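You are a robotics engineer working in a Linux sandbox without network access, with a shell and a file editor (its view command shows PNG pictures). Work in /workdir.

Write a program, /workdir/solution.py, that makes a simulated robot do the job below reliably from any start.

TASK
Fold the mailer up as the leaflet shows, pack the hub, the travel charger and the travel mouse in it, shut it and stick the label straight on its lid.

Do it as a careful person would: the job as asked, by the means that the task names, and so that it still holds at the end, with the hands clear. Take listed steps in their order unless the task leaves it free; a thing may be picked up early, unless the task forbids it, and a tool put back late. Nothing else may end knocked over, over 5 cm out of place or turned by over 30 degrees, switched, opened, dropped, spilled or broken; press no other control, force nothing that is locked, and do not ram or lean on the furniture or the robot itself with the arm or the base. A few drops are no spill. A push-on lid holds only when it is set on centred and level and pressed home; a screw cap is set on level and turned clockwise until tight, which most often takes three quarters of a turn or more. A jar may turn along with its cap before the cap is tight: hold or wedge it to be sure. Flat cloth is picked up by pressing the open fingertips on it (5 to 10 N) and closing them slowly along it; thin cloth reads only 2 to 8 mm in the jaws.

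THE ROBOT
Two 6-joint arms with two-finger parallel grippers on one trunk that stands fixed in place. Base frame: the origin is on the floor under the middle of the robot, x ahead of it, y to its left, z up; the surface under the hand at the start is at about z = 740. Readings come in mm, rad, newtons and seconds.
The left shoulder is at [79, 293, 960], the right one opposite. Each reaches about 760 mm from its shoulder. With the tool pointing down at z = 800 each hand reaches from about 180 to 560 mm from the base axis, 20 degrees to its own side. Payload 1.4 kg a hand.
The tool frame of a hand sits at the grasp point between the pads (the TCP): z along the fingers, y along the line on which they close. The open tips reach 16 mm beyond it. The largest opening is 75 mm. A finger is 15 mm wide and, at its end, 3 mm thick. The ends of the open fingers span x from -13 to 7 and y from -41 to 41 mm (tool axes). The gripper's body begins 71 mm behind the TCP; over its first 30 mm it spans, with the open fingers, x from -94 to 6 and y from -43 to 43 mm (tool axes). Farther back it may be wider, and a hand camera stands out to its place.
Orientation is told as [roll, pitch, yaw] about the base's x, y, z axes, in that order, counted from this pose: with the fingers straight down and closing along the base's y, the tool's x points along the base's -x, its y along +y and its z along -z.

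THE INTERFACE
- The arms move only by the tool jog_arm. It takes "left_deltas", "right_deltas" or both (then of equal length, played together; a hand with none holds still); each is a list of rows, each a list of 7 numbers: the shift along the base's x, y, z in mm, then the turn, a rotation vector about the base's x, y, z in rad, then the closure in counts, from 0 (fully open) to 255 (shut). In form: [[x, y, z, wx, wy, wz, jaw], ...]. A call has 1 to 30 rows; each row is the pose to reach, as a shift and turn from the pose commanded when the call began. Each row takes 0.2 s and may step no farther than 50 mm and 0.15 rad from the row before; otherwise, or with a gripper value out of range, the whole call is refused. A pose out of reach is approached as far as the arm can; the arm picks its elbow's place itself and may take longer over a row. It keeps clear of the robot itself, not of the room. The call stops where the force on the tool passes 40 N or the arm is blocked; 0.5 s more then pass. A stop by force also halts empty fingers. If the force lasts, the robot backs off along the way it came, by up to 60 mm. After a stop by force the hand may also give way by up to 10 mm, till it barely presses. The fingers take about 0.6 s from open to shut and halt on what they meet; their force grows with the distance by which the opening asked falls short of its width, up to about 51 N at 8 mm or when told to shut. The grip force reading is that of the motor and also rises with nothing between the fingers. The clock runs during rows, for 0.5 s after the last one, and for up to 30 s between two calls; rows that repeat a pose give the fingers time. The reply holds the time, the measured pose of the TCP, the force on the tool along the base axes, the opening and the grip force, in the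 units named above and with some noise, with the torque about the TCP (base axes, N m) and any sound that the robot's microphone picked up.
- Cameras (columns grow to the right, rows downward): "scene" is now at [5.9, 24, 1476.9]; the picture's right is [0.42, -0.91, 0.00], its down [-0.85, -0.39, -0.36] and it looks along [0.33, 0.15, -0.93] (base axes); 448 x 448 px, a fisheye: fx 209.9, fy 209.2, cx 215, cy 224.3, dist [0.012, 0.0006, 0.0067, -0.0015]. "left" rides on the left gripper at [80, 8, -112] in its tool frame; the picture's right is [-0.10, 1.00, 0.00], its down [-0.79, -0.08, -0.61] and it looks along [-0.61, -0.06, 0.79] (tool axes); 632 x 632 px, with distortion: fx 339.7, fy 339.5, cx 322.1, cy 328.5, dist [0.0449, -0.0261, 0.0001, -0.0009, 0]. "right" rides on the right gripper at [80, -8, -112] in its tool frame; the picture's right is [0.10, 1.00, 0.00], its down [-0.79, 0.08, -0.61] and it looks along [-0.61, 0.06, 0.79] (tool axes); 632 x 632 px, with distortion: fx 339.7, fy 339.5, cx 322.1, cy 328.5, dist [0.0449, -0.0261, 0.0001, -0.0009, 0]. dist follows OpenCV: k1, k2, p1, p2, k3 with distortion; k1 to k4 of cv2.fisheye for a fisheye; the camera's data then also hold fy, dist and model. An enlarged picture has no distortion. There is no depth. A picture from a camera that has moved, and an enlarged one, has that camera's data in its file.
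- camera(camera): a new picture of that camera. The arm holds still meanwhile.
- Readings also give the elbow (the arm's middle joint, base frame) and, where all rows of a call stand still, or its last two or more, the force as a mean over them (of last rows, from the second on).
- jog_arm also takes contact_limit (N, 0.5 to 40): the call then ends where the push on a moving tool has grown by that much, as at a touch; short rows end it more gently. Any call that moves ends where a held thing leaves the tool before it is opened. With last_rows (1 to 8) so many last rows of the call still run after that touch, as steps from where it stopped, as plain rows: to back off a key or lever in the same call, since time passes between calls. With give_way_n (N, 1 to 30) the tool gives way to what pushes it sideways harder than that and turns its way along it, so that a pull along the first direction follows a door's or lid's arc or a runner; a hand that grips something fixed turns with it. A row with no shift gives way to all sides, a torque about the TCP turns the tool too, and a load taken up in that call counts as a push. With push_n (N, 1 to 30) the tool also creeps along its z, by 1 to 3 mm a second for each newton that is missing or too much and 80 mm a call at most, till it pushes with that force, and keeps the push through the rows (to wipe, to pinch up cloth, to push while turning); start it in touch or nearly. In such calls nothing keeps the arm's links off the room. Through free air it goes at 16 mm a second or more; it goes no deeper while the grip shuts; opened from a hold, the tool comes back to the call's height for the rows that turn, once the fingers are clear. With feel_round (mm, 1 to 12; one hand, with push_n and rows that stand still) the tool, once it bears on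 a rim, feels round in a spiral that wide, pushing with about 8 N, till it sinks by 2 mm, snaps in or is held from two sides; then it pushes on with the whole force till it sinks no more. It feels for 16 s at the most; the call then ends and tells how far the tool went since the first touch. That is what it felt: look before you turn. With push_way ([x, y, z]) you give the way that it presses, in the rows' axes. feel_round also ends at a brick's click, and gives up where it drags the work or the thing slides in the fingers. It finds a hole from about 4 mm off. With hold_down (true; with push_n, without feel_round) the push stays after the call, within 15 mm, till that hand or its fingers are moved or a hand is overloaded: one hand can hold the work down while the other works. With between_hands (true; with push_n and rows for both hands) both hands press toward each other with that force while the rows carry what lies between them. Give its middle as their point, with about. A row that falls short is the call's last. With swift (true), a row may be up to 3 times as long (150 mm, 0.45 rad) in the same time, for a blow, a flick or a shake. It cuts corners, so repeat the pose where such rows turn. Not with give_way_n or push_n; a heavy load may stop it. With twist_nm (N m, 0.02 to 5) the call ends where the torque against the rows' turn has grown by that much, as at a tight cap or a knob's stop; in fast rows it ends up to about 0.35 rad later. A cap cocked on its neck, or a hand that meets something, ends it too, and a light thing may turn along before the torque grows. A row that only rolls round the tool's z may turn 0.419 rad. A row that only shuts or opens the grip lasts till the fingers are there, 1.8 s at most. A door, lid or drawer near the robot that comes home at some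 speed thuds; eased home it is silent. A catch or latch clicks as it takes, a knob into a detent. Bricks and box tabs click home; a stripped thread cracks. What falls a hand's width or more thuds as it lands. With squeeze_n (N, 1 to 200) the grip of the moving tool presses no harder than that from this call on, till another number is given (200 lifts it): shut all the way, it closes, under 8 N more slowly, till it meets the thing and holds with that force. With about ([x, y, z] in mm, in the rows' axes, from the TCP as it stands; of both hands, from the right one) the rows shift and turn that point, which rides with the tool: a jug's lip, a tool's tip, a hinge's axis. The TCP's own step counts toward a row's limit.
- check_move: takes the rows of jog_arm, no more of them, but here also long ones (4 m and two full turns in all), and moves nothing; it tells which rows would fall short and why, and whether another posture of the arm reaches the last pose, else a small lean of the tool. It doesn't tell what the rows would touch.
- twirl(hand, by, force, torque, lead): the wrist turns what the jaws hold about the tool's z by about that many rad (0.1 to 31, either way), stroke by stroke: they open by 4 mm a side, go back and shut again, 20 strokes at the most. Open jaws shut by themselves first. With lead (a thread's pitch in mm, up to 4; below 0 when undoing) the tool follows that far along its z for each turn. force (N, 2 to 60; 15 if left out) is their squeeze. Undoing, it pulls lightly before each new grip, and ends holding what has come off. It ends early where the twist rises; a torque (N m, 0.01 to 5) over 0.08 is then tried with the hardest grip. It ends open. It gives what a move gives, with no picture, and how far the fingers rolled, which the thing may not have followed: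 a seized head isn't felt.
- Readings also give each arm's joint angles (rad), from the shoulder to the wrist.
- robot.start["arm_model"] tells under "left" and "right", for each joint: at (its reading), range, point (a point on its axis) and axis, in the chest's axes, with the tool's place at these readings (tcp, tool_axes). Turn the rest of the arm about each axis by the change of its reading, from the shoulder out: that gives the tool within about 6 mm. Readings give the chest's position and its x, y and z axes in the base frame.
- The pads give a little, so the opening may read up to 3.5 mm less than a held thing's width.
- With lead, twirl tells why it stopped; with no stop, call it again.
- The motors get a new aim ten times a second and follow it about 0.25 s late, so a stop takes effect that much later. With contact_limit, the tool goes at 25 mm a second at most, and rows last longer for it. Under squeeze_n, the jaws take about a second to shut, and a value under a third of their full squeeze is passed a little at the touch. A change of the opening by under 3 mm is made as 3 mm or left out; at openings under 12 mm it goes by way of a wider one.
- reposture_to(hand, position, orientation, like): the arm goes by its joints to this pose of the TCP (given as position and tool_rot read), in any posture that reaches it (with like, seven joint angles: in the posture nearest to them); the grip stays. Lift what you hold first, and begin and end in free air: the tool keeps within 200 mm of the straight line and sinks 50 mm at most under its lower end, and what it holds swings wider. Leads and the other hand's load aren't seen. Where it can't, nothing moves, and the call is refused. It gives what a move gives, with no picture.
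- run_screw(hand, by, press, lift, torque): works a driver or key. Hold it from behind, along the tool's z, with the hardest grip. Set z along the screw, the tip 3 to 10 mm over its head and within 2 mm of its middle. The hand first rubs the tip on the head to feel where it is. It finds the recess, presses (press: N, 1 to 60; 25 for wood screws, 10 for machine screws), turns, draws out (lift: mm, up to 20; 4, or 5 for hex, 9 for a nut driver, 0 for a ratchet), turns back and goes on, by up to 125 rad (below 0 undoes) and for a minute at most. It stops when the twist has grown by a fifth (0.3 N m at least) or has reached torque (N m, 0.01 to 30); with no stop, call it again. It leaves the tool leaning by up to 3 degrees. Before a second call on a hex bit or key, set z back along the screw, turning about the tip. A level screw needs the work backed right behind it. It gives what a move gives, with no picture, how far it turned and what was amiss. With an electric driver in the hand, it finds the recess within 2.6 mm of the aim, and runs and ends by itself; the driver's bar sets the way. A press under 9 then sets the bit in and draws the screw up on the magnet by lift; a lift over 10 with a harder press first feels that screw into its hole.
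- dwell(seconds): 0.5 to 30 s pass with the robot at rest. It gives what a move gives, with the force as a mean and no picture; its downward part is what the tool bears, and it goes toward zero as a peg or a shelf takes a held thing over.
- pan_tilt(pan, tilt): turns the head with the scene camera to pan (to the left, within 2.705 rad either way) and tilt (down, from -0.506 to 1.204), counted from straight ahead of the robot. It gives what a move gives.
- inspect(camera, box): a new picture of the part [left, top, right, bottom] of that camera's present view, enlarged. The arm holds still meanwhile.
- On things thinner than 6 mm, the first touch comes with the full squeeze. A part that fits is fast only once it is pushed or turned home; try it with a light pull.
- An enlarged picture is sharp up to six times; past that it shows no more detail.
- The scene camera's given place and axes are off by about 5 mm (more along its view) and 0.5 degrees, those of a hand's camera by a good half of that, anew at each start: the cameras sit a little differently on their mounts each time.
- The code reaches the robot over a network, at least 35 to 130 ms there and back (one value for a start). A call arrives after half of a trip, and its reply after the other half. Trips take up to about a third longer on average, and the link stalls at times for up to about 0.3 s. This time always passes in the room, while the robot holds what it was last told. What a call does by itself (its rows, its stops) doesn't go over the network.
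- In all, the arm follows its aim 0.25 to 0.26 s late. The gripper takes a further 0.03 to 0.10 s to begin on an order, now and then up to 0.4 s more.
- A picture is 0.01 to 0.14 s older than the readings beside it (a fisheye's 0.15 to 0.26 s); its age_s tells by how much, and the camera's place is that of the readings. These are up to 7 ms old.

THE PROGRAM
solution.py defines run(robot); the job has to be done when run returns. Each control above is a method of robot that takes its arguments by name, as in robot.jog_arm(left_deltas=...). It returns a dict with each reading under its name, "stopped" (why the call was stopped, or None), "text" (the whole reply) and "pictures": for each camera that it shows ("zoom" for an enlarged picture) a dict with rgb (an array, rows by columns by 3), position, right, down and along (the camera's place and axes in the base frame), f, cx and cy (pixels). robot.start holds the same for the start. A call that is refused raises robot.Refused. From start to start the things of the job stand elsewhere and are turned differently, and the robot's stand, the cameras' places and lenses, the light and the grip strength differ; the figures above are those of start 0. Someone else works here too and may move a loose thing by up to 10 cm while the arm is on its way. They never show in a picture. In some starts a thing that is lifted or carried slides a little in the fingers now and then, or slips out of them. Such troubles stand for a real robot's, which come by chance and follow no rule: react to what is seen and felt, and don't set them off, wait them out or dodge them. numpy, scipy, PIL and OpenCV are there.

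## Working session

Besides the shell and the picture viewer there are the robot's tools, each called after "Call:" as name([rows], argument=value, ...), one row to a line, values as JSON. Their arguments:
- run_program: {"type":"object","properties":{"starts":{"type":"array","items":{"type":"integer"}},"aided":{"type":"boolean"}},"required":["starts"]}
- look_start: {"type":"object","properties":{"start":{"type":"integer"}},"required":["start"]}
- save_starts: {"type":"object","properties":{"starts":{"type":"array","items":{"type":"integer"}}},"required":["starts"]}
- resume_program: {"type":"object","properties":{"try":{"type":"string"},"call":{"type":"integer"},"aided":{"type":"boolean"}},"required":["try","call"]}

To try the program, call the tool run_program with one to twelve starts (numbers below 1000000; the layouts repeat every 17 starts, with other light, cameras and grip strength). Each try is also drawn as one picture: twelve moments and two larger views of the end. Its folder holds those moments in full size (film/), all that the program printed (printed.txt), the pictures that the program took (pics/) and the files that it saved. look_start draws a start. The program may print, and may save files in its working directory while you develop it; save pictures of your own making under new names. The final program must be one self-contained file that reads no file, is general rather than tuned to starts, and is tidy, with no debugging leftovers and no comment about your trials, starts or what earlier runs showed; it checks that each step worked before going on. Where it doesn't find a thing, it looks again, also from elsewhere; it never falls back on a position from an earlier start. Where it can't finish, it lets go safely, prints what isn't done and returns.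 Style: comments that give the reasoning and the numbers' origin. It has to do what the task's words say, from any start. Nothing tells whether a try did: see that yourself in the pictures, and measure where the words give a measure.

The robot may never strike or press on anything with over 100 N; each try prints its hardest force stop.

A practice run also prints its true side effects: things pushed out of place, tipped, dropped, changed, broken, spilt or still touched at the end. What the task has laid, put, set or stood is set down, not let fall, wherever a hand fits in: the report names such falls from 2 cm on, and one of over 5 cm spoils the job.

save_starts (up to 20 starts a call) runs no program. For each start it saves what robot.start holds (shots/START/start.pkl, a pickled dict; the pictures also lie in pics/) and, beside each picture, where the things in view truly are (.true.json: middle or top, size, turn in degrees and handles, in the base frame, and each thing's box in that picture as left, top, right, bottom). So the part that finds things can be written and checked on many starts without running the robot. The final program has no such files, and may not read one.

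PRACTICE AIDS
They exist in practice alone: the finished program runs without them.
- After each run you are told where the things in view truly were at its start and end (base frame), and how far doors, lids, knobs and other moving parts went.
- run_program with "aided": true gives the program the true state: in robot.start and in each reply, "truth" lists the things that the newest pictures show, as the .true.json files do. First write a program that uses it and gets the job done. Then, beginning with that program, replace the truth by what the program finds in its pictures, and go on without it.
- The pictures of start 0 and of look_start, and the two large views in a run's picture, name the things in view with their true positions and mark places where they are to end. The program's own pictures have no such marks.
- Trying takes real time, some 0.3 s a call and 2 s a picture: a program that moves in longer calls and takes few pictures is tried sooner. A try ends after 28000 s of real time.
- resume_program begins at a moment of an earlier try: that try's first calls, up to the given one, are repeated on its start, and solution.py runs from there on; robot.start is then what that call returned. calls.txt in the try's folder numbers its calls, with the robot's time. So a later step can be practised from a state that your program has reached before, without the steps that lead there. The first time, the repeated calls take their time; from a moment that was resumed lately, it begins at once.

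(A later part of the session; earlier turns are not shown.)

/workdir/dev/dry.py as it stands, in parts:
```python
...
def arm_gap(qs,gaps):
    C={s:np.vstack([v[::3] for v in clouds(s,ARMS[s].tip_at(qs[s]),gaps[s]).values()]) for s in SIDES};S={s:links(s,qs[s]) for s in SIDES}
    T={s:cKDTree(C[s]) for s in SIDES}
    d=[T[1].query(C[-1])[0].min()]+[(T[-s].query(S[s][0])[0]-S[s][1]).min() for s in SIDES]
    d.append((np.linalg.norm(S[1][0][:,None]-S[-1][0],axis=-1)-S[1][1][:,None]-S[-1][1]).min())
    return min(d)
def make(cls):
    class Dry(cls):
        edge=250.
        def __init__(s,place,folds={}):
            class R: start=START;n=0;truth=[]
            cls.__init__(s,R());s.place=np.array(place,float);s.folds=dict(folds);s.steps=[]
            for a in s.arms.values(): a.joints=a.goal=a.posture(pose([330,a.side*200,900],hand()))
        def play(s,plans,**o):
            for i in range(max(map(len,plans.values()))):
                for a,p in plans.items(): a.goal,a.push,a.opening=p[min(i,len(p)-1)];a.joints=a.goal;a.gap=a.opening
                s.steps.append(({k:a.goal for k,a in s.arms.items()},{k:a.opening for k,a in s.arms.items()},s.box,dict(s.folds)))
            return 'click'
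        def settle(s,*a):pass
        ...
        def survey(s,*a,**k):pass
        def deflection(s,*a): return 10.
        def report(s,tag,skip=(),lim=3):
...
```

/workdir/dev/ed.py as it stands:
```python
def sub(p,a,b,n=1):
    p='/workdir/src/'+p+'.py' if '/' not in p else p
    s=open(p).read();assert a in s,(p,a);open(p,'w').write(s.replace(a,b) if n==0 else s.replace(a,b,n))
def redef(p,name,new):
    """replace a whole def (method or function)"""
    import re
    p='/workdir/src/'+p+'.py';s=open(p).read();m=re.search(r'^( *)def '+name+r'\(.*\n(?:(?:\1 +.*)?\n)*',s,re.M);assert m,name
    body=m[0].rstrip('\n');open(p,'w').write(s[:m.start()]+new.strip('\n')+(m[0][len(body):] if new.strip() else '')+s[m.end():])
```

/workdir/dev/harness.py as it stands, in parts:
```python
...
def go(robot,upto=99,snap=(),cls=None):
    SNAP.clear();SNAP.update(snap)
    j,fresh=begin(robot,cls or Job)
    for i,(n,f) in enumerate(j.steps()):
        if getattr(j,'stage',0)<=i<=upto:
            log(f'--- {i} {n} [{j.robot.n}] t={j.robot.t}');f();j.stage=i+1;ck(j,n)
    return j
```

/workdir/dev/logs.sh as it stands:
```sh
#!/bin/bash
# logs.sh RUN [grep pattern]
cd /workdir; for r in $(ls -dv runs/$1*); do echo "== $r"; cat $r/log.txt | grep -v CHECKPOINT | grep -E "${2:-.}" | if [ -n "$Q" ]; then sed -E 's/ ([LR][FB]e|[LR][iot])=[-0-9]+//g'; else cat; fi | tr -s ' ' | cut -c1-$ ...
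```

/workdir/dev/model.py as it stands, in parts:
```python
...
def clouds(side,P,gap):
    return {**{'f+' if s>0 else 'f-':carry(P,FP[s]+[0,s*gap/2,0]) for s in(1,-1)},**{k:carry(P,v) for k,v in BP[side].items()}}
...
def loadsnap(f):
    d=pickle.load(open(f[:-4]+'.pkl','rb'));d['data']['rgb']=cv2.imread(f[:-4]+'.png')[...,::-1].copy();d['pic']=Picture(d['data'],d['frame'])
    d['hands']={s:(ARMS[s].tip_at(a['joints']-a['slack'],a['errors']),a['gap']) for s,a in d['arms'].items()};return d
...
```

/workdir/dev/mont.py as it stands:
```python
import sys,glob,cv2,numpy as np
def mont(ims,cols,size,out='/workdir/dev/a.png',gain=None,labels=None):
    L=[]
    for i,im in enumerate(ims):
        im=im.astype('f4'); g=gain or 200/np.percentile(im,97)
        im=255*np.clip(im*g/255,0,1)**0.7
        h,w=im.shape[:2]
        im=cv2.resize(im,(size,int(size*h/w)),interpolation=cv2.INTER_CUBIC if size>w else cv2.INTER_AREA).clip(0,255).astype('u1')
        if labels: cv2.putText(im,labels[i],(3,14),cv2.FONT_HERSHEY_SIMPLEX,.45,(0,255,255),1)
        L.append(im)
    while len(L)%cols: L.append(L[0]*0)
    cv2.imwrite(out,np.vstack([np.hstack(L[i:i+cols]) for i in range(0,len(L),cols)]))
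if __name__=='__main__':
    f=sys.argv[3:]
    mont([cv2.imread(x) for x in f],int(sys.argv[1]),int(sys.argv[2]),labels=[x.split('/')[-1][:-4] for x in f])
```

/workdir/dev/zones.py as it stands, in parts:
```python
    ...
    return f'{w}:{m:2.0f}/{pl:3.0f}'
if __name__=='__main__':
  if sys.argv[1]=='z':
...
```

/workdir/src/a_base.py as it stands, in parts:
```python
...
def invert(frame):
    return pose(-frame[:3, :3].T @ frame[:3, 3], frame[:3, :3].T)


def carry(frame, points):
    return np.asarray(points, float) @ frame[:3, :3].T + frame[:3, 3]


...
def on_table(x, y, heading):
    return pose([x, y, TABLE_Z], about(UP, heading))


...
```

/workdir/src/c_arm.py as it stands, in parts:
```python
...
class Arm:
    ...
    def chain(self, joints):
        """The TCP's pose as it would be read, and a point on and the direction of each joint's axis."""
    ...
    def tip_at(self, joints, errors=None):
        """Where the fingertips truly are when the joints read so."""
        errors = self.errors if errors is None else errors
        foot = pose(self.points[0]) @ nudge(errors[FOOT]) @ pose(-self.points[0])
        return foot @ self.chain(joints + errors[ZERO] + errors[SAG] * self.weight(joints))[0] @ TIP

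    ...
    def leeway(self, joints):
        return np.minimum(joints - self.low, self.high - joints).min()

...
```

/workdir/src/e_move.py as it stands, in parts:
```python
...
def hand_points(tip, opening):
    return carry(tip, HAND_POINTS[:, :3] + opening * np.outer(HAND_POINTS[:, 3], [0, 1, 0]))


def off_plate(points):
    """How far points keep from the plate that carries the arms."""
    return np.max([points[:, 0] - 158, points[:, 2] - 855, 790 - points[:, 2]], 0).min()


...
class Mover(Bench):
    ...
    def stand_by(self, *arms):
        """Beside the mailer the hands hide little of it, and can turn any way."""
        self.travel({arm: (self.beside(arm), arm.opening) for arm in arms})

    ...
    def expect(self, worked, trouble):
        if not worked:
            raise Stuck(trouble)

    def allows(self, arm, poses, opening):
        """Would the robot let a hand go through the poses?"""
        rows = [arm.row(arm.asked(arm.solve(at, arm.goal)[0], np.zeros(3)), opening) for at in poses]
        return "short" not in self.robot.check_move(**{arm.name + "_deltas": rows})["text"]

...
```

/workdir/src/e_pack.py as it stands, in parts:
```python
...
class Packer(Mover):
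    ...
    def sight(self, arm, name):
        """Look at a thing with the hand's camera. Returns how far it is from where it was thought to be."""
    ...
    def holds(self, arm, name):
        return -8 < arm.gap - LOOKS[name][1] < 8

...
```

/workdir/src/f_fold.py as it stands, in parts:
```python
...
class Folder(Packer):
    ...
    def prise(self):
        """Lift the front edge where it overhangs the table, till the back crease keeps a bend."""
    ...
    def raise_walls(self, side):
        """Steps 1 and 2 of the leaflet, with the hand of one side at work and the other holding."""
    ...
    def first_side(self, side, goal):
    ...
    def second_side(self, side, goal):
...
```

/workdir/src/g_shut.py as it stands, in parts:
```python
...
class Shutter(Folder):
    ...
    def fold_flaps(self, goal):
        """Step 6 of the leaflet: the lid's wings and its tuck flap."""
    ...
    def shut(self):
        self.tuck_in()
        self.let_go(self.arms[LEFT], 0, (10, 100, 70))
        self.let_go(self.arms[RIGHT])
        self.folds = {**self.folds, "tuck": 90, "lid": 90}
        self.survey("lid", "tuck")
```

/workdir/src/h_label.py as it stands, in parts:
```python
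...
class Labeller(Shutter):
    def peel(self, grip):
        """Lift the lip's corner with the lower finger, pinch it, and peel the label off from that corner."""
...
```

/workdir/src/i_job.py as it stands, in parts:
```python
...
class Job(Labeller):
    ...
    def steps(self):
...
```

```bash
cd /workdir && dev/logs.sh 080 | grep -v "^\[55\] seek"
```

```text
== runs/080_start1
--- 0 finding the things [0] t=0.0
--- 1 making room [56] t=83.9
[56] note 1 1 (54.00,[357.5 -10. 0. ]) (50.00,[355. -10. 0.]) (0.00,[355. -10. 0.]) (0.00,[355. -10. 0.]) (0.00,[355. -10. 0.])
[60] sight travel charger 0.60 [0.4 0.4 1.4] err[0.6 1.3 1.8]
[62] gripped: box 419,37,741 h-1 B~0 F~-0 | r off [ 1.1 0.8 -0. ] F [0 0 0] g43.7
[77] seek travel charger (0.71,[ 381. -354.1 29.6]) err[-0.5 0.7 -0. ]
--- 2 opening the blank [80] t=128.6
[85] lag [-16.6 4.2 0. ] [-8.4 3.1 0. ]
[86] lag [-2.2 0.4 0. ] [ 1.8 -1.2 0. ]
[87] lag [-1.5 0.2 0. ] [ 2.2 -2.1 0. ]
[88] lag [-0.3 -0. 0. ] [ 1.5 -1.6 0. ]
[93] dragged [404.2 37.6 -0.6] [357.5 -10. 0. ]
[99] lag [-0.5 -1.7 -0. ] [-13.6 -10. -0. ]
[100] lag [2.5 3.8 0. ] [-2. -1.6 -0. ]
[101] lag [ 2.3 3.4 -0. ] [-0.3 -0.2 -0. ]
[102] lag [2. 2.7 0. ] [-0.3 -0.2 -0. ]
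[107] dragged [367.9 -0.6 -0.2] [357.5 -10. 0. ]
[113] lag [-4.9 -4.6 0. ] [-5.1 -4.8 0. ]
[114] lag [-0.5 -0.6 0. ] [-1.2 -0.9 0. ]
[118] dragged [361.1 -6.4 0.1] [357.5 -10. 0. ]
[124] lag [-2.1 -2.2 0. ] [-1.6 -2.8 0. ]
[125] lag [ 0.6 -0.2 -0. ] [-0.4 -0.9 0. ]
[129] dragged [359.6 -7.9 0.3] [357.5 -10. 0. ]
[139] under 22: box 356,-3,742 h1 B~0 F~-0 | r off [-0.9 1. 1.1] F [0 1 2] g74.9
[140] lifted: box 356,-3,751 h1 TILT 10 B=10 F=3 Lo=2 Ro=2 | r off [-4.5 1.8 -2.5] F [-2 1 -2] g74.9
[142] prised: box 366,-3,773 h1 TILT 34 B=34 F=5 Lo=2 Ro=2 | r off [-12.8 0.5 -7.5] F [-4 1 -1] g74.9
[147] survey [362.6 -8.4 0.5] err[ 1.6 0.2 -0.1] 0.97 back:-2 | box 357,-4,754 h1 TILT 12 B~0 F~13 Lo=1 Ro=1
--- 3 the front and back walls [148] t=234.1
[154] under: box 357,-4,753 h1 TILT 12 B=12 F=1 Lo=2 Ro=2 | l off [-0.3 -0.2 0.5] F [0 0 2] g72.0
[156] gripped: box 387,-3,793 h1 TILT 64 B=64 F=4 Lo=2 Ro=2 | l off [-3.7 1.3 -3.1] F [-1 0 3] g2.6
[159] over: box 355,-4,743 h1 TILT 1 B=1 F=136 LFe=-1 | l off [-10.6 1.6 -3.1] F [-9 0 4] g25.2
[160] over: box 356,-4,741 h1 B~0 F=139 LFe=-4 | l off [-10.3 2.2 -4.9] F [-9 -1 7] g25.2
[161] over: box 356,-4,741 h1 B~0 F=141 LFe=-8 | l off [-10.6 2.3 -5.7] F [-8 -2 14] g25.2
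[163] free: box 356,-4,749 h1 TILT 8 B=8 F=86 LFe=-6 Lo=1 Ro=1 | l off [-0.3 -0.7 -0.1] F [-1 1 1] g74.9
[165] cranked: box 389,-3,793 h1 TILT 65 B=65 F=86 LFe=-6 Lo=1 Ro=2 | l off [-6.5 -1.2 -0.7] F [-4 2 0] g74.9
[167] gripped: box 363,-3,770 h1 TILT 30 B=30 F=74 LFe=-6 Lo=1 Ro=2 | l off [-2.5 -0.7 0.6] F [-3 2 0] g2.6
[173] lid up: box 359,-2,742 h1 B=29 F=85 LFe=-6 RFe=-6 | l off [-0.6 -0.5 -2.9] F [ 0 0 -2] g30.4
[177] back over: box 358,-2,741 h1 B~138 F~85 LFe=-6 RBe=-5 RFe=-6 lid=19 tuck=1 | l off [ 1.2 0. -0.3] F [1 1 2] g0.0
[182] survey [363.6 -6.4 0.3] err[ 1.6 0.2 -0.3] 0.98 lid:7 | box 358,-2,742 h1 F~85 LFe=-6 RFe=-6
--- 4 the first side wall [183] t=329.6
[187] back gripped: box 345,4,742 h0 B=86 F~85 LFe=-6 RFe=-6 Rw=-2 lid=7 | r off [-3.4 -0.8 -4.9] F [1 1 6] g2.3
[188] survey [350.5 -1.5 -0. ] err[ 1.5 -1. 0.4] 0.98 lid:13 | box 345,4,742 h0 B=86 F~85 LFe=-6 RFe=-6 Rw=-2 lid=7
[191] ear over: box 345,4,742 h0 B=86 F=81 LBe=-1 LFe=145 Rw=-2 | l off [-2.4 -1.5 -0. ] F [0 1 1] g0.0
[195] ear over: box 345,4,742 h1 B=86 F~81 LBe=143 LFe=85 Rw=-2 | l off [ 0.8 -0.4 1.6] F [-2 1 1] g0.0
[198] righted: box 347,3,741 h0 B=87 F=92 LBe=84 LFe=85 Rw=-2 lid=7 | l off [-9.3 -1.8 0.6] F [-8 5 15] g0.0
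[201] lifted: box 345,6,764 h1 TILT 4 B=71 Rw=-2 lid=7
[204] raised: box 346,2,742 h1 B=86 F~85 LBe=88 LFe=88 Li=6 Lo=81 Lt=7 Rw=-2
[205] roll: box 346,1,741 h1 B=86 F=86 LBe=90 LFe=90 Li=45 Lo=90 Lt=98 Rw=-2 | l off [ 0.8 -3.6 -0.8] F [-2 2 3] g38.2
[207] squeezed: box 346,1,741 h1 B=86 F~86 LBe=90 LFe=90 Li=112 Lo=90 Lt=68 Rw=-2 | l off [ 1.5 -1.4 0. ] F [ 2 -2 4] g15.6
 # 208 heard: click, click
[208] down: box 346,1,742 h1 B=87 F~88 LBe=90 LFe=90 Li=100 Lo=90 Lt=80 Rw=-2 | l off [-3. -1.9 -5.1] F [-2 4 5] g25.5
[210] pressed: box 346,1,742 h1 B=86 F~88 LBe=90 LFe=90 Li=99 Lo=90 Lt=80 Rw=-2 | l off [-2.7 0.7 -3.4] F [ 2 -4 4] g46.8
[216] survey [352.5 -3.5 -0. ] err[ 2.5 -0.9 -0.6] 0.98 lid:9 | box 346,2,741 h1 F~88 LFe=90 Li=99 Lo=90 Lt=80 RFe=-6 Rw=-1
--- 5 the second side wall [217] t=417.8
[220] front gripped: box 351,2,742 h1 B=88 F=89 LBe=90 LFe=90 Li=99 Lo=90 Lt=80 RFe=-6 | l off [ 1.1 1.1 -1.9] F [ 2 -3 6] g2.6
[221] survey [356.5 -2.5 -0.2] err[ 1.5 0.1 -0.8] 0.98 lid:9 | box 351,2,742 h1 B=88 F=89 LBe=90 LFe=90 Li=99 Lo=90 Lt=80 RFe=-6
[224] ear over: box 350,2,742 h0 B~88 F=89 LBe=90 LFe=90 Li=99 Lo=90 Lt=80 RFe=153 | r off [ 0. -0.2 0.1] F [ 1 -2 1] g0.0
[228] ear over: box 350,2,742 h0 B=89 F=89 LFe=90 Li=99 Lo=90 Lt=80 RBe=142 RFe=90 Rw=-3 | r off [ 0.4 -0.1 0.2] F [-2 -1 1] g0.0
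[231] lifted: box 346,1,756 h1 TILT 4 B~88 F=89 LBe=90 LFe=90 Li=99 Lo=90 Lt=80
[234] raised: box 349,2,742 h1 F=90 LFe=90 Li=99 Lo=90 Lt=80 RFe=90 Ri=6 Ro=82 Rt=7 Rw=-1
[235] roll: box 349,2,742 h1 B~89 F=90 LFe=90 Li=99 Lo=90 Lt=80 RBe=90 RFe=90 Ri=45 Ro=90 Rt=98 | r off [ 0.2 2.6 -0.2] F [-1 -2 1] g37.4
[239] squeezed: box 349,9,741 h2 B=89 F=90 Lt=80 RBe=90 RFe=90 Ri=111 Ro=90 Rt=69 Rw=-1 | r off [ 1.9 6.3 -0.2] F [0 3 2] g14.8
 # 240 heard: click, click
[240] down: box 349,7,741 h2 B=89 F=90 Lt=80 RBe=90 RFe=90 Ri=100 Ro=90 Rt=80 Rw=-1 | r off [-0.9 4.6 -2.1] F [ 0 -2 6] g23.4
[242] pressed: box 348,7,743 h1 TILT 1 B=89 F=90 Lt=80 RBe=90 RFe=90 Ri=99 Ro=90 Rt=80 Rw=-1 | r off [-2.2 0.6 -2.8] F [-1 1 5] g46.8
[246] survey [354. -2.5 1. ] err[ 2. -0.9 0.4] 0.98 lid:7 | box 348,3,741 h1 F~90 LFe=90 Li=99 Lo=90 Lt=80 RFe=90 Ri=99 Ro=90 Rt=80 Rw=-1
--- 6 moving the box [247] t=496.3
--- 7 packing the hub [248] t=497.4
[250] survey [354. -2.5 1. ] err[ 2. -0.9 0.4] 0.98 lid:7 | box 348,3,741 h1 F~90 LFe=90 Li=99 Lo=90 Lt=80 RFe=90 Ro=90 Rt=80 Rw=-1
[255] sight hub 0.45 [2.1 2.1 0.4] err[ 1.4 -0.5 0.3]
[257] gripped: box 348,3,741 h1 B=89 F~90 LBe=90 LFe=90 Li=99 Lo=90 Lt=80 lid=6 | l off [ 0.4 0.9 -0. ] F [0 0 1] g33.5
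[260] over: box 348,3,741 h1 B=89 F=90 RBe=90 RFe=90 Ri=99 Ro=90 Rt=80 Rw=-1 lid=6 tuck=1 | l off [-0.2 0.4 0.1] F [-2 2 0] g33.5
[261] down: box 348,3,743 h1 TILT 2 B=89 F=90 Li=99 RBe=90 RFe=90 Ri=99 Ro=90 Rt=80 Rw=-1 lid=6 | l off [-0.1 1.2 0.5] F [-1 -1 1] g33.5
[291] seek hub (0.23,[388.8 -40.4 -91.8]) err[ 0.1 0.4 -1.4]
--- 8 packing the travel charger [292] t=547.2
[294] survey [359.5 -0.5 -0.6] err[ 1.5 -0.9 -0.2] 0.92 lid:6 | box 354,5,741 h0 F~90 LFe=90 Li=99 Lo=90 Lt=80 RFe=90 Ro=90 Rt=80 Rw=-1
[297] sight travel charger 0.63 [ 1.5 -0.6 1.5] err[1. 0.1 1.5]
[299] gripped: box 354,5,741 h0 B=89 F=90 RBe=90 RFe=90 Ri=99 Ro=90 Rt=80 Rw=-1 lid=5 | r off [-0.8 -0.2 -1.2] F [0 0 1] g43.7
[304] over: box 354,5,741 h0 B=89 F=90 RBe=90 RFe=90 Ri=99 Ro=90 Rt=80 Rw=-1 lid=5 | r off [-0.6 -0.7 -0.6] F [ 0 1 -1] g43.7
[305] down: box 354,5,741 h0 B=89 F=90 Li=99 RBe=90 RFe=90 Ri=99 Ro=90 Rt=80 Rw=-1 lid=5 | r off [ 3.7 -1.4 3. ] F [-3 -4 10] g43.7
[317] seek travel charger (0.47,[354.1 -44.4 -2.1]) err[14.4 1.1 -1.7]
--- 9 packing the travel mouse [318] t=578.3
[320] survey [360.5 -0.5 -0.8] err[ 1.5 -0.9 -0.4] 0.88 lid:8 | box 355,5,741 h0 F~90 LFe=90 Li=99 Lo=90 Lt=80 RFe=90 Ro=90 Rt=80 Rw=-1
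[323] sight travel mouse 0.42 [-1.7 5.5 2.2] err[-2.7 3.5 2.5]
[325] gripped: box 355,5,741 h0 B~89 F~90 LBe=90 LFe=90 Li=99 Lo=90 Lt=80 Rt=80 Rw=-1 | l off [ 1. 1.8 -0.4] F [0 0 0] g54.6
[329] over: box 356,5,741 h-1 B=89 F=90 LBe=90 LFe=90 Li=99 Lo=90 Lt=80 lid=6 | l off [ 0.1 -0.5 -0.3] F [-1 3 0] g54.3
[330] down: box 356,5,741 h-1 B=89 F=90 LBe=90 LFe=90 Li=99 Lo=90 Lt=80 Ri=99 lid=6 | l off [-0.3 -1.1 1.4] F [-1 0 1] g54.3
EXC Stuck("the travel mouse can't be found") [('sol', 4), ('har', 141), ('i_j', 95), ('e_p', 158), ('e_b', 158)]
[363] exc: box 356,6,741 h-1 F~90 LFe=90 Li=99 Lo=90 Lt=80 RFe=90 Ro=90 Rt=80 Rw=-1
[363] exc: box 356,6,741 h-1 F~90 LFe=90 Li=99 Lo=90 Lt=80 RFe=90 Ro=90 Rt=80 Rw=-1 | l off [ 0. -1.4 -0.2] F [-1 -1 0] g63.2 | r off [-0.3 -1.9 -2. ] F [-3 1 -1] g74.6
[array([-76. , 345.3, 252.2]), array([ -72.8, -361.1, 251.3])]
== runs/080_start2
--- 0 finding the things [0] t=0.0
--- 1 making room [56] t=85.0
[56] note -1 1 (145.00,[334.3 -10. -30. ]) (65.00,[355. -10. -5.]) (15.00,[355. -10. -5.]) (38.00,[355. -10. -5.]) (15.00,[355. -10. -5.])
[60] sight travel mouse 0.48 [ 1. 2.1 -4.7] err[0.9 2.2 0.6]
[62] gripped: box 435,22,741 h-106 F~-0 | l off [0.1 1.3 0.4] F [-1 0 1] g54.6
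[77] seek travel mouse (0.52,[535.5 234.1 -7.5]) err[-3.1 -1.7 0.6]
[80] sight travel charger 0.73 [-1. -1.1 -0.2] err[-0.9 0.7 -0.4]
[82] gripped: box 435,22,741 h-106 B~0 | r off [-0.2 -0.2 0.8] F [0 0 0] g43.7
[97] seek travel charger (0.69,[ 344.1 -355.5 -10.7]) err[-0.6 1.4 0.4]
[100] sight hub 0.32 [ 1.5 3. -0.9] err[ 2.3 1.4 -0.8]
[102] gripped: box 435,22,741 h-106 B~0 F~-0 | l off [ 0.9 0.5 -1.5] F [-1 0 0] g33.7
[117] seek hub (0.48,[430.5 333. 4.5]) err[ 0.8 0.1 -0.4]
--- 2 opening the blank [120] t=174.8
[125] lag [-12.4 4.6 -0. ] [ 2.7 -2.3 -0. ]
[126] lag [-1.6 2.9 -0. ] [-0.8 -1.4 -0. ]
[127] lag [ 1.1 1.6 -0. ] [-0.7 -1.1 0. ]
[134] dragged [394.6 19. -91.7] [334.3 -10. -30. ]
[139] lag [-18.8 3.5 -0. ] [ 8.6 -1.2 0. ]
[140] lag [-1.1 4.7 -0. ] [ 0.7 -1.5 0. ]
[141] lag [0.5 4. 0. ] [ 0.5 -1.2 0. ]
[142] lag [ 1.3 1.8 -0. ] [ 0.3 -1. 0. ]
[150] dragged [365.5 14. -76.8] [334.3 -10. -30. ]
[154] lag [-16. 5.7 0. ] [ 8. 3.8 -0. ]
[155] lag [-2.3 2. -0. ] [-4.1 -2.6 -0. ]
[156] lag [-1.1 2. -0. ] [-3.8 -2.3 -0. ]
[157] lag [-0.2 0.1 -0. ] [-3.7 -1.4 -0. ]
[162] dragged [352.1 11.7 -60. ] [334.3 -10. -30. ]
[167] lag [-19.4 -0.5 0. ] [9.3 2.3 0. ]
[168] lag [-0.9 3.5 0. ] [-1.6 -1.5 0. ]
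[169] lag [0.3 3.1 0. ] [-1.5 -1.3 0. ]
[170] lag [0.2 2. 0. ] [-1.5 -0.8 0. ]
[175] dragged [337.4 -4.9 -35.1] [334.3 -10. -30. ]
[181] lag [-14.7 1.2 0. ] [ 2.9 -0.7 0. ]
[182] lag [-7.2 0.9 0. ] [-1.2 -1. 0. ]
[183] lag [-1.8 0.8 0. ] [-1.2 -0.9 0. ]
[184] lag [-1.4 0.7 0. ] [-1.1 -0.6 0. ]
[188] dragged [333.9 -8. -32.7] [334.3 -10. -30. ]
 # 194 right hand out of reach, approached as far as the arm can: row 1 (row 1: the arm would meet the other arm; short by 10.0 mm and 0.052 rad)
EXC Stuck('a move ended early: out of reach') [('sol', 4), ('har', 141), ('i_j', 56), ('f_f', 52), ('f_f', 35), ('c_a', 228), ('c_a', 222)]
[199] exc: box 337,-4,742 h-32 B~0 F~-0
[199] exc: box 337,-4,742 h-32 B~0 F~-0 | l off [0.3 0.6 0.3] F [0 2 6] g0.0 | r off [0.6 0. 0.1] F [-1 0 -1] g74.5
[array([87.1, 7.2, 4.9]), array([-40. , -90.8, 79.6])]
== runs/080_start4
--- 0 finding the things [0] t=0.0
--- 1 making room [56] t=82.9
[56] note 1 -1 (55.00,[351.5 -10. 0. ]) (60.00,[355. 0. 0.]) (152.00,[365. 90. 0.]) (50.00,[355. -10. 0.]) (0.00,[355. -10. 0.])
[60] sight travel mouse 0.43 [4.6 4.5 1.1] err[0.4 2.6 2.9]
[62] gripped: box 394,-4,741 h-14 B~0 F~-0 | l off [ 1.2 -0.3 1.2] F [0 0 1] g54.6
[77] seek travel mouse (0.52,[553.9 332.6 7.1]) err[-4.7 -1.8 3.2]
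[82] sight hub 0.38 [ 2.9 1. -1.2] err[ 1.4 -0. 0. ]
[84] gripped: box 394,-4,741 h-14 B~0 F~-0 | l off [ 0.3 -1.7 -0.3] F [0 0 0] g33.3
[99] seek hub (0.55,[447. 414.1 56.5]) err[-1.8 -1.6 -0.4]
--- 2 opening the blank [102] t=153.4
[108] lag [-10.2 5.8 0. ] [2.4 1.5 0. ]
[109] lag [-6.6 3.3 0. ] [-2. -1.2 0. ]
[110] lag [-3.3 1.9 0. ] [-1.8 -1.7 0. ]
[111] lag [-0.5 1.3 0. ] [-1.6 -1.9 0. ]
[116] dragged [392.7 2.3 -9.5] [351.5 -10. 0. ]
[121] lag [-19.9 1.8 0. ] [-2.9 -4.1 0. ]
[122] lag [1. 3.1 0. ] [-0.7 -1.8 0. ]
[123] lag [1.5 2.2 0. ] [-0.4 -1.1 0. ]
[124] lag [ 1.9 1.9 -0. ] [-0.4 -1.1 0. ]
[129] dragged [361.9 -5. -2.4] [351.5 -10. 0. ]
[135] lag [-13.6 -2.3 0. ] [-0.5 -1.5 0. ]
[136] lag [-1.1 0.3 0. ] [0.9 0.1 0. ]
[140] dragged [355.1 -7.9 -0.9] [351.5 -10. 0. ]
[150] under 22: box 358,-7,742 h-1 B~0 F~-0 | r off [-0.8 -0.1 1.7] F [0 0 0] g74.7
[151] lifted: box 359,-7,751 h-1 TILT 10 B=10 F=3 Lo=2 Ro=2 | r off [-3.9 -0.9 -1.6] F [-3 0 -2] g75.0
[153] prised: box 369,-7,774 h-1 TILT 35 B=35 F=5 Lo=2 Ro=2 | r off [-10.7 -1.8 -5.6] F [-3 0 -1] g75.0
[158] survey [370.1 -8.9 -0.9] err[13.4 0.2 0.3] 0.96 back:-5 | box 360,-7,754 h-1 TILT 13 F~14 Lo=1 Ro=1
--- 3 the front and back walls [159] t=243.0
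[165] lag [-12.2 6.4 0. ] [-7. 5.5 -0. ]
[166] lag [-2.5 0.3 0. ] [0.6 0. 0. ]
[167] lag [-2. 0.2 0. ] [ 0.7 -0.3 -0. ]
[168] lag [-1. 0.4 0. ] [ 1.3 -1.1 -0. ]
[172] survey [345. -3. -0.8] err[0.3 0.1 0.3] 0.99 back:12 | box 348,-1,742 h-1 F~1
[172] dragged [345. -3. -0.8] [355. 0. 0.]
[177] lag [ 4.3 -0. 0. ] [-1.8 -1.6 -0. ]
[178] lag [ 3.1 -0. -0. ] [-1.8 -1.3 0. ]
[179] lag [ 0.6 -0.4 -0. ] [-1.6 -0.9 0. ]
[183] survey [350. -1. -0.4] err[ 0.3 0.1 -0.3] 0.99 back:12 | box 353,1,742 h0 F~1
[183] dragged [350. -1. -0.4] [355. 0. 0.]
[187] under: box 355,1,754 h0 TILT 13 B=13 F=1 Lo=2 Ro=2 | l off [-0.4 -0.3 -0.7] F [0 1 1] g71.7
[189] gripped: box 384,1,792 h0 TILT 63 B=62 F=4 Lo=2 Ro=2 | l off [-3.4 1.3 -4. ] F [ 0 -2 0] g2.4
[192] over: box 353,1,742 h0 TILT 1 B~0 F=135 LFe=-1 | l off [-9.6 1.3 -5.5] F [-10 1 3] g24.3
[193] over: box 353,1,741 h0 B~0 F=138 LFe=-4 | l off [-9.4 1.2 -6.3] F [-9 1 8] g24.6
[194] over: box 353,1,741 h0 B~0 F=141 LFe=-7 | l off [-9.4 1.1 -7.2] F [-4 -4 18] g24.6
[196] free: box 353,1,750 h0 TILT 9 B=9 F=86 LFe=-7 Lo=1 Ro=2 | l off [-0.9 -0.3 -1.1] F [0 0 0] g74.7
[198] cranked: box 385,2,793 h-1 TILT 64 B=64 F=86 LFe=-7 Lo=2 Ro=2 | l off [-5.7 1.1 -1.7] F [-4 1 0] g74.7
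[200] gripped: box 360,2,769 h0 TILT 29 B=29 F=75 LFe=-7 Lo=2 Ro=2 | l off [-1. -0.4 -0.9] F [-3 3 0] g2.7
[206] lid up: box 353,3,742 h0 B=28 F=85 LFe=-7 RFe=-7 | l off [ 0.5 1.5 -2.8] F [ 0 0 -1] g29.7
[210] back over: box 353,3,741 h0 B~138 F~85 LFe=-7 RBe=-5 RFe=-7 lid=19 tuck=1 | l off [ 4.1 -0. -0.7] F [1 1 2] g0.0
[215] survey [351. 0.5 -0.4] err[ 1.3 -0.4 -0.3] 0.98 lid:7 | box 353,3,742 h0 F~85 LFe=-7 RFe=-7
--- 4 the first side wall [216] t=368.8
[222] back gripped: box 365,83,742 h0 B=86 F=85 LFe=-7 Lw=-1 lid=6 tuck=1 | l off [-2. -1. -1.2] F [0 0 9] g2.4
[223] survey [363.5 81. 0.2] err[1.6 0.1 0.3] 0.99 lid:13 | box 365,83,742 h0 B=86 F=85 LFe=-7 Lw=-1 lid=6 tuck=1
[226] ear over: box 364,83,742 h0 B=86 F=81 Lw=-2 RBe=-1 RFe=143 | r off [-2.3 1.9 -1.1] F [ 0 -1 1] g0.0
 # 228 stopped in row 8 (right hand): the force on the tool passed its limit at 51 N (the readings are from after the stop); the commanded pose is now the measured one
EXC Stuck('a move ended early: stopped in row 8 (right hand): the force on the tool passed its limit at 51 N (the readings are from after the stop); the commanded pose is now the measured one') [('sol', 4), ('har', 141), ('i_j', 9
[233] exc: box 364,83,742 h0 B=86 Lw=-2 RBe=-1 lid=6
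[233] exc: box 364,83,742 h0 B=86 Lw=-2 RBe=-1 lid=6 | l off [-0.3 -0.5 -0.2] F [0 0 1] g2.4 | r off [ 0.2 -0.5 0.2] F [-1 0 4] g0.0
[array([58. , 83.8, 43.7]), array([ 94.2, -166.6, 45.6])]
== runs/080_start6
--- 0 finding the things [0] t=0.0
--- 1 making room [56] t=83.3
[56] note -1 1 (70.00,[356.5 -30. 0. ]) (75.00,[355. -30. -5.]) (151.00,[ 355. -100. -15.]) (65.00,[355. -10. 5.]) (87.00,[355. -10. 5.])
[61] sight travel mouse 0.49 [3.9 2.1 0.7] err[3.9 2.3 1.6]
[63] gripped: box 457,-67,741 h-69 F~-0 | l off [-2.4 1.1 0. ] F [0 0 1] g54.4
[78] seek travel mouse (0.56,[470.5 259.4 -40.7]) err[-0.3 -1.1 4.8]
[82] sight hub 0.54 [ 2.5 1.5 -1.1] err[ 1.3 -0.3 -1.5]
[84] gripped: box 457,-67,741 h-69 B~0 F~-0 | l off [0.8 0.7 1.6] F [0 0 1] g33.7
[99] seek hub (0.51,[572.6 190.1 28.4]) err[-0.8 -2.3 -1.1]
--- 2 opening the blank [102] t=153.0
[108] lag [-5.7 0. -0. ] [-13.3 -3. 0. ]
[109] lag [ 2.7 2.1 -0. ] [-2.5 -0.2 -0. ]
[110] lag [ 2.2 1.6 -0. ] [ 1. 0.2 -0. ]
[111] lag [ 2.4 1.6 -0. ] [ 3.7 0.3 -0. ]
[116] dragged [430.4 -76.3 -68.8] [356.5 -30. 0. ]
[121] lag [-13.4 5.2 -0. ] [4.8 2.5 0. ]
[122] lag [ 0.5 2.5 -0. ] [ 1. -1.7 0. ]
[123] lag [ 1.4 1.7 -0. ] [ 0.7 -1.7 0. ]
[124] lag [ 1. 0.8 -0. ] [ 0.5 -0.3 0. ]
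[128] dragged [395.2 -47.8 -40.1] [356.5 -30. 0. ]
[134] lag [-9.2 4.3 0. ] [ 2.3 -2.3 -0. ]
[135] lag [1.7 1.2 0. ] [ 2.4 -1.7 -0. ]
[136] lag [1.6 0.4 0. ] [ 1.6 -1.3 -0. ]
[137] lag [1.4 0.2 0. ] [ 0.1 -0.4 -0. ]
[144] dragged [375.8 -35.5 -13.5] [356.5 -30. 0. ]
[150] lag [-17. 2.6 0. ] [0.7 0.1 0. ]
[151] lag [-2.7 1.8 0. ] [-1.3 -1.2 0. ]
[152] lag [-0.5 1.5 0. ] [-1. -1.3 0. ]
[156] dragged [356.5 -32.4 -3.5] [356.5 -30. 0. ]
[162] lag [-7. 1.4 -0. ] [-2.8 -0.6 0. ]
[163] lag [-6.6 1.2 0. ] [-2.7 -0.4 0. ]
[164] lag [-3.9 1.3 0. ] [-2.1 -1. 0. ]
[165] lag [-0.9 0.7 0. ] [-1.6 -1.6 0. ]
[170] dragged [355. -32. -2.3] [356.5 -30. 0. ]
[176] lag [1.1 0.9 0. ] [ 6.5 2.7 -0. ]
[177] lag [ 1.7 0.7 -0. ] [ 1. 0.6 -0. ]
[181] dragged [356.4 -30.7 -0.8] [356.5 -30. 0. ]
[192] under 22: box 354,-32,742 h-1 B~0 F~-0 | r off [ 1.2 -1.4 -0.1] F [0 0 2] g75.1
[193] lifted: box 355,-32,752 h-1 TILT 11 B=10 F=3 Lo=2 Ro=2 | r off [-2.1 -1.4 -3.6] F [-3 1 -2] g75.1
[195] prised: box 365,-32,775 h-1 TILT 36 B=36 F=5 Lo=2 Ro=2 | r off [-7.8 -2.3 -3.9] F [-3 0 -1] g75.1
[200] survey [358.9 -31.7 -0.6] err[ 0.6 -0.3 -0.1] 0.96 back:-2 | box 356,-32,755 h-1 TILT 14 B~0 F~15 Lo=1 Ro=1
--- 3 the front and back walls [201] t=306.5
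[206] lag [ 5.3 1.4 -0. ] [-13.1 -1.8 0. ]
[207] lag [-0.6 0.2 -0. ] [-4.9 -1.2 0. ]
[208] lag [-0.5 0.1 -0. ] [-1.8 -0.4 0. ]
[212] survey [356. -31. -3.4] err[ 0.7 0.5 -0.9] 0.99 back:13 | box 353,-32,742 h-3 B~13 F~1
[212] dragged [356. -31. -3.4] [355. -30. -5.]
 # 218 right hand out of reach, approached as far as the arm can: row 17 (row 17: the arm would meet the robot's body; short by 4.0 mm and 0.017 rad)
EXC Stuck('a move ended early: out of reach') [('sol', 4), ('har', 141), ('i_j', 69), ('f_f', 140), ('f_f', 78), ('f_f', 35), ('c_a', 228), ('c_a', 222)]
[222] exc: box 355,-32,755 h-3 TILT 14 B=14 F=1 Lo=1 Ro=1
[222] exc: box 355,-32,755 h-3 TILT 14 B=14 F=1 Lo=1 Ro=1 | l off [0.6 0.6 0.2] F [-6 2 3] g0.0 | r off [ 0.3 -0.1 0.1] F [1 0 1] g72.2
[array([93.7, 29. , 4.8]), array([-88.8, -41.5, 21.5])]
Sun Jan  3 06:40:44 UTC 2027
```

```bash
cd /workdir
ls runs/080_start1/snaps runs/080_start4/snaps | tr '\n' ' '; python3 dev/mont.py 4 400 runs/080_start1/snaps/0294* runs/080_start1/snaps/0320*png runs/080_start1/snaps/0361*png runs/080_start4/snaps/023[13]*png runs/080_start2/snaps/0197*png 2>/dev/null ||  python3 dev/mont.py 3 450 runs/080_start1/snaps/0294*png runs/080_start1/snaps/0320*png runs/080_start1/snaps/0361*png runs/080_start4/snaps/023[13]*png runs/080_start2/snaps/0197*png
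cat > dev/t26.py <<'EOF'
from dry import *
for f in ['080_start6/snaps/0220_exc.png','080_start2/snaps/0197_exc.png','080_start4/snaps/0231_exc.png']:
    d=loadsnap('/workdir/runs/'+f);a=d['arms'][-1];P=ARMS[-1].chain(a['joints'])[0]@TIP
    print(f,'read-true',(P-d['hands'][-1][0])[:3,3],'plate',off_plate(hand_points(P,a['gap'])),{k:round(off_plate(v)) for k,v in clouds(-1,P,a['gap']).items()},'gap',arm_gap({s:d['arms'][s]['joints'] for s in SIDES},{s:d['arms'][s]['gap'] for s in SIDES}))
p=hand_points(*d['hands'][-1]);print(carry(invert(on_table(490.1,-257.5,-28.6)),p[p[:,1]<-150]))
EOF
cd dev; python3 t26.py
```

```text
runs/080_start1/snaps: 0060_sight.pkl 0060_sight.png 0147_survey.pkl 0147_survey.png 0182_survey.pkl 0182_survey.png 0188_survey.pkl 0188_survey.png 0216_survey.pkl 0216_survey.png 0221_survey.pkl 0221_survey.png 0246_survey.pkl 0246_survey.png 0250_survey.pkl 0250_survey.png 0255_sight.pkl 0255_sight.png 0294_survey.pkl 0294_survey.png 0297_sight.pkl 0297_sight.png 0320_survey.pkl 0320_survey.png 0323_sight.pkl 0323_sight.png 0361_exc.pkl 0361_exc.png 0362_exc_l.pkl 0362_exc_l.png 0363_exc_r.pkl 0363_exc_r.png  runs/080_start4/snaps: 0060_sight.pkl 0060_sight.png 0082_sight.pkl 0082_sight.png 0158_survey.pkl 0158_survey.png 0172_survey.pkl 0172_survey.png 0183_survey.pkl 0183_survey.png 0215_survey.pkl 0215_survey.png 0223_survey.pkl 0223_survey.png 0231_exc.pkl 0231_exc.png 0232_exc_l.pkl 0232_exc_l.png 0233_exc_r.pkl 0233_exc_r.png 080_start6/snaps/0220_exc.png read-true [-18.9   9.7  -0. ] plate 10.134556021939034 {'f+': 5, 'f-': 96, 'rail': 16, 'motor': 23, 'plug': 39, 'cam': 33, 'stalk': 42, 'j6': 56} gap 141.91788561443497
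080_start2/snaps/0197_exc.png read-true [-2.3 14.7  1.9] plate 32.90396994288048 {'f+': 33, 'f-': 114, 'rail': 52, 'motor': 79, 'plug': 112, 'cam': 93, 'stalk': 91, 'j6': 125} gap 21.96917433708505
080_start4/snaps/0231_exc.png read-true [2.  4.6 1.6] plate 196.18135806934913 {'f+': 275, 'f-': 255, 'rail': 236, 'motor': 243, 'plug': 281, 'cam': 196, 'stalk': 217, 'j6': 218} gap 237.40357251145107
[[ -26.3   62.9   79.4]
 [ -51.4   81.1   90.7]
 [ -22.8   71.9  104.8]
 [ -23.4   60.8  121.4]
 [ -53.4   82.6  135. ]
 [ -45.    17.1  167.3]
 [ -67.8   33.7  177.6]
 [ -90.6   50.2  187.8]
 [ -42.7  -22.8  225. ]
 [ -68.6   -4.   236.6]
 [ -94.4   14.8  248.2]
 [ -84.8   69.4   58.8]
 [ -57.5   33.1   58.4]
 [ -82.5   51.3   69.7]
 [ -78.6   18.4   67.1]
 [-108.6   40.2   80.6]
 [ -79.2    7.3   83.7]
 [-109.2   29.1   97.2]
 [ -73.5  -10.2  148. ]
 [ -96.3    6.3  158.3]
 [-119.1   22.9  168.5]
 [ -73.9  -52.6  203.9]
 [ -99.7  -33.8  215.5]
 [-125.6  -15.1  227.2]]
```

View /workdir/dev/a.png

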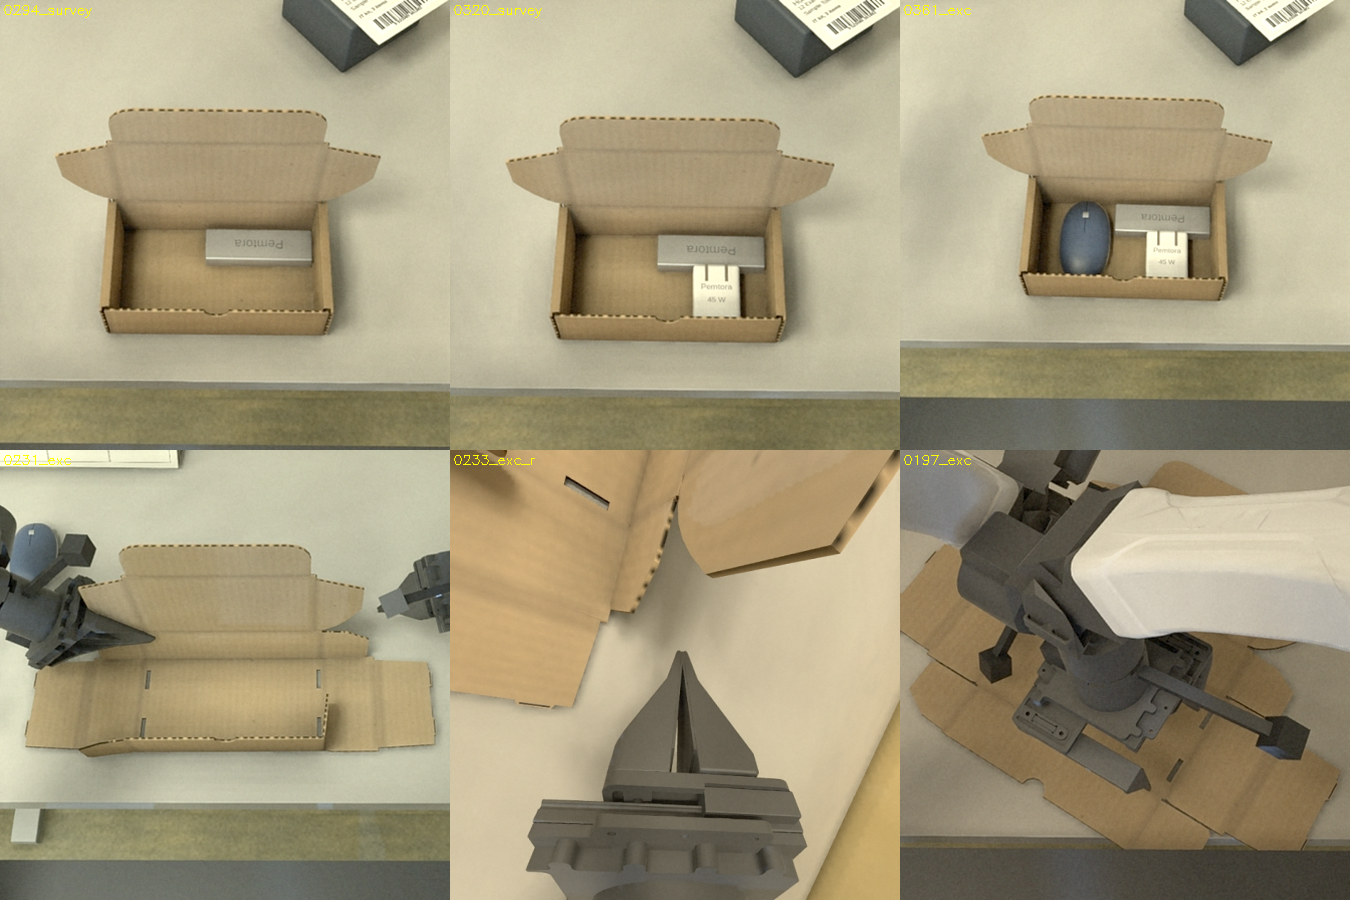

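```bash
cd /workdir && python3 - <<'EOF'
import sys;sys.path.insert(0,'/workdir/dev')
from ed import *
sub('/workdir/dev/dry.py',"        def deflection(s,*a): return 10.","        def expect(s,*a): pass\n        def allows(s,*a): return True\n        def sight(s,*a): return 0\n        def holds(s,*a): return True")
sub('/workdir/dev/dry.py',"return 'click'","return 'click click'")
sub('/workdir/dev/dry.py',"s.steps.append(({k:a.goal","s.where.append(where());s.steps.append(({k:a.goal")
sub('/workdir/dev/dry.py',"s.steps=[]\n            for a","s.steps=[];s.where=[]\n            for a")
sub('/workdir/dev/dry.py',"def make(cls):","""def where():
    f=sys._getframe()
    while f and (f.f_code.co_name in('where','play','move','lead','stroke','hop','hold','travel','rise') or '/src/' not in f.f_code.co_filename): f=f.f_back
    return f'{f.f_code.co_name}:{f.f_lineno}' if f else ''
def make(cls):""")
EOF
cat > dev/gaps.py <<'EOF'
from dry import *
D=make(Job)
def mk(place,f={}):
    j=D(place,f);L,R=j.arms[1],j.arms[-1];j.stand_by(L,R);j.steps=[];j.where=[];j.things={'label':np.array([530,-350,-15.])};return j,L,R
def rep(j,tag,lim=50):
    m={};pl={}
    for (qs,gaps,box,f),w in zip(j.steps,j.where):
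        m[w]=min(m.get(w,999),arm_gap(qs,gaps))
        pl[w]=min(pl.get(w,999),*[off_plate(np.vstack(list(clouds(k,ARMS[k].tip_at(qs[k]),gaps[k]).values()))[::3]) for k in SIDES])
    print(tag,'GAP',*[f'{w}={v:.0f}' for w,v in m.items() if v<lim],'PLATE',*[f'{w}={v:.0f}' for w,v in pl.items() if v<30],'LEE %.0f'%np.degrees(min(ARMS[k].leeway(s[0][k]) for s in j.steps for k in SIDES)))
S=dict(prise=lambda j:j.prise(),walls=lambda j:j.raise_walls(-1),one=lambda j:j.first_side(1,j.place),two=lambda j:j.second_side(-1,j.place),flaps=lambda j:j.fold_flaps(j.place),shut=lambda j:j.shut(),label=lambda j:(j.peel((1,0,50)),j.lay((1,0,50))))
if __name__=='__main__':
    for n in sys.argv[1:] or S:
        for p in [(355,-10,0)]+[(337,-10,-30)]*(n=='prise'):
            j,L,R=mk(p);S[n](j);rep(j,n)
EOF
cd dev; python3 gaps.py
```

```text
prise GAP PLATE prise:59=27 LEE 37
prise GAP prise:51=28 prise:52=-8 prise:59=-2 prise:62=12 prise:64=15 prise:67=30 unhold:78=29 PLATE prise:59=-1 prise:62=6 prise:64=10 prise:67=6 LEE 20
walls GAP crease_front:87=49 crease_front:91=45 crease_front:94=49 PLATE crease_front:78=24 LEE 18
one GAP PLATE fold_ear:180=29 right_front:191=13 right_front:194=13 LEE 9
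two GAP let_go:198=40 PLATE fold_ear:180=27 LEE 9
flaps GAP crease_tuck:23=45 crease_tuck:26=46 PLATE LEE 6
shut GAP unhold:78=33 PLATE LEE 18
label GAP lay:56=27 lay:58=23 lay:59=19 lay:61=1 PLATE LEE 35
```

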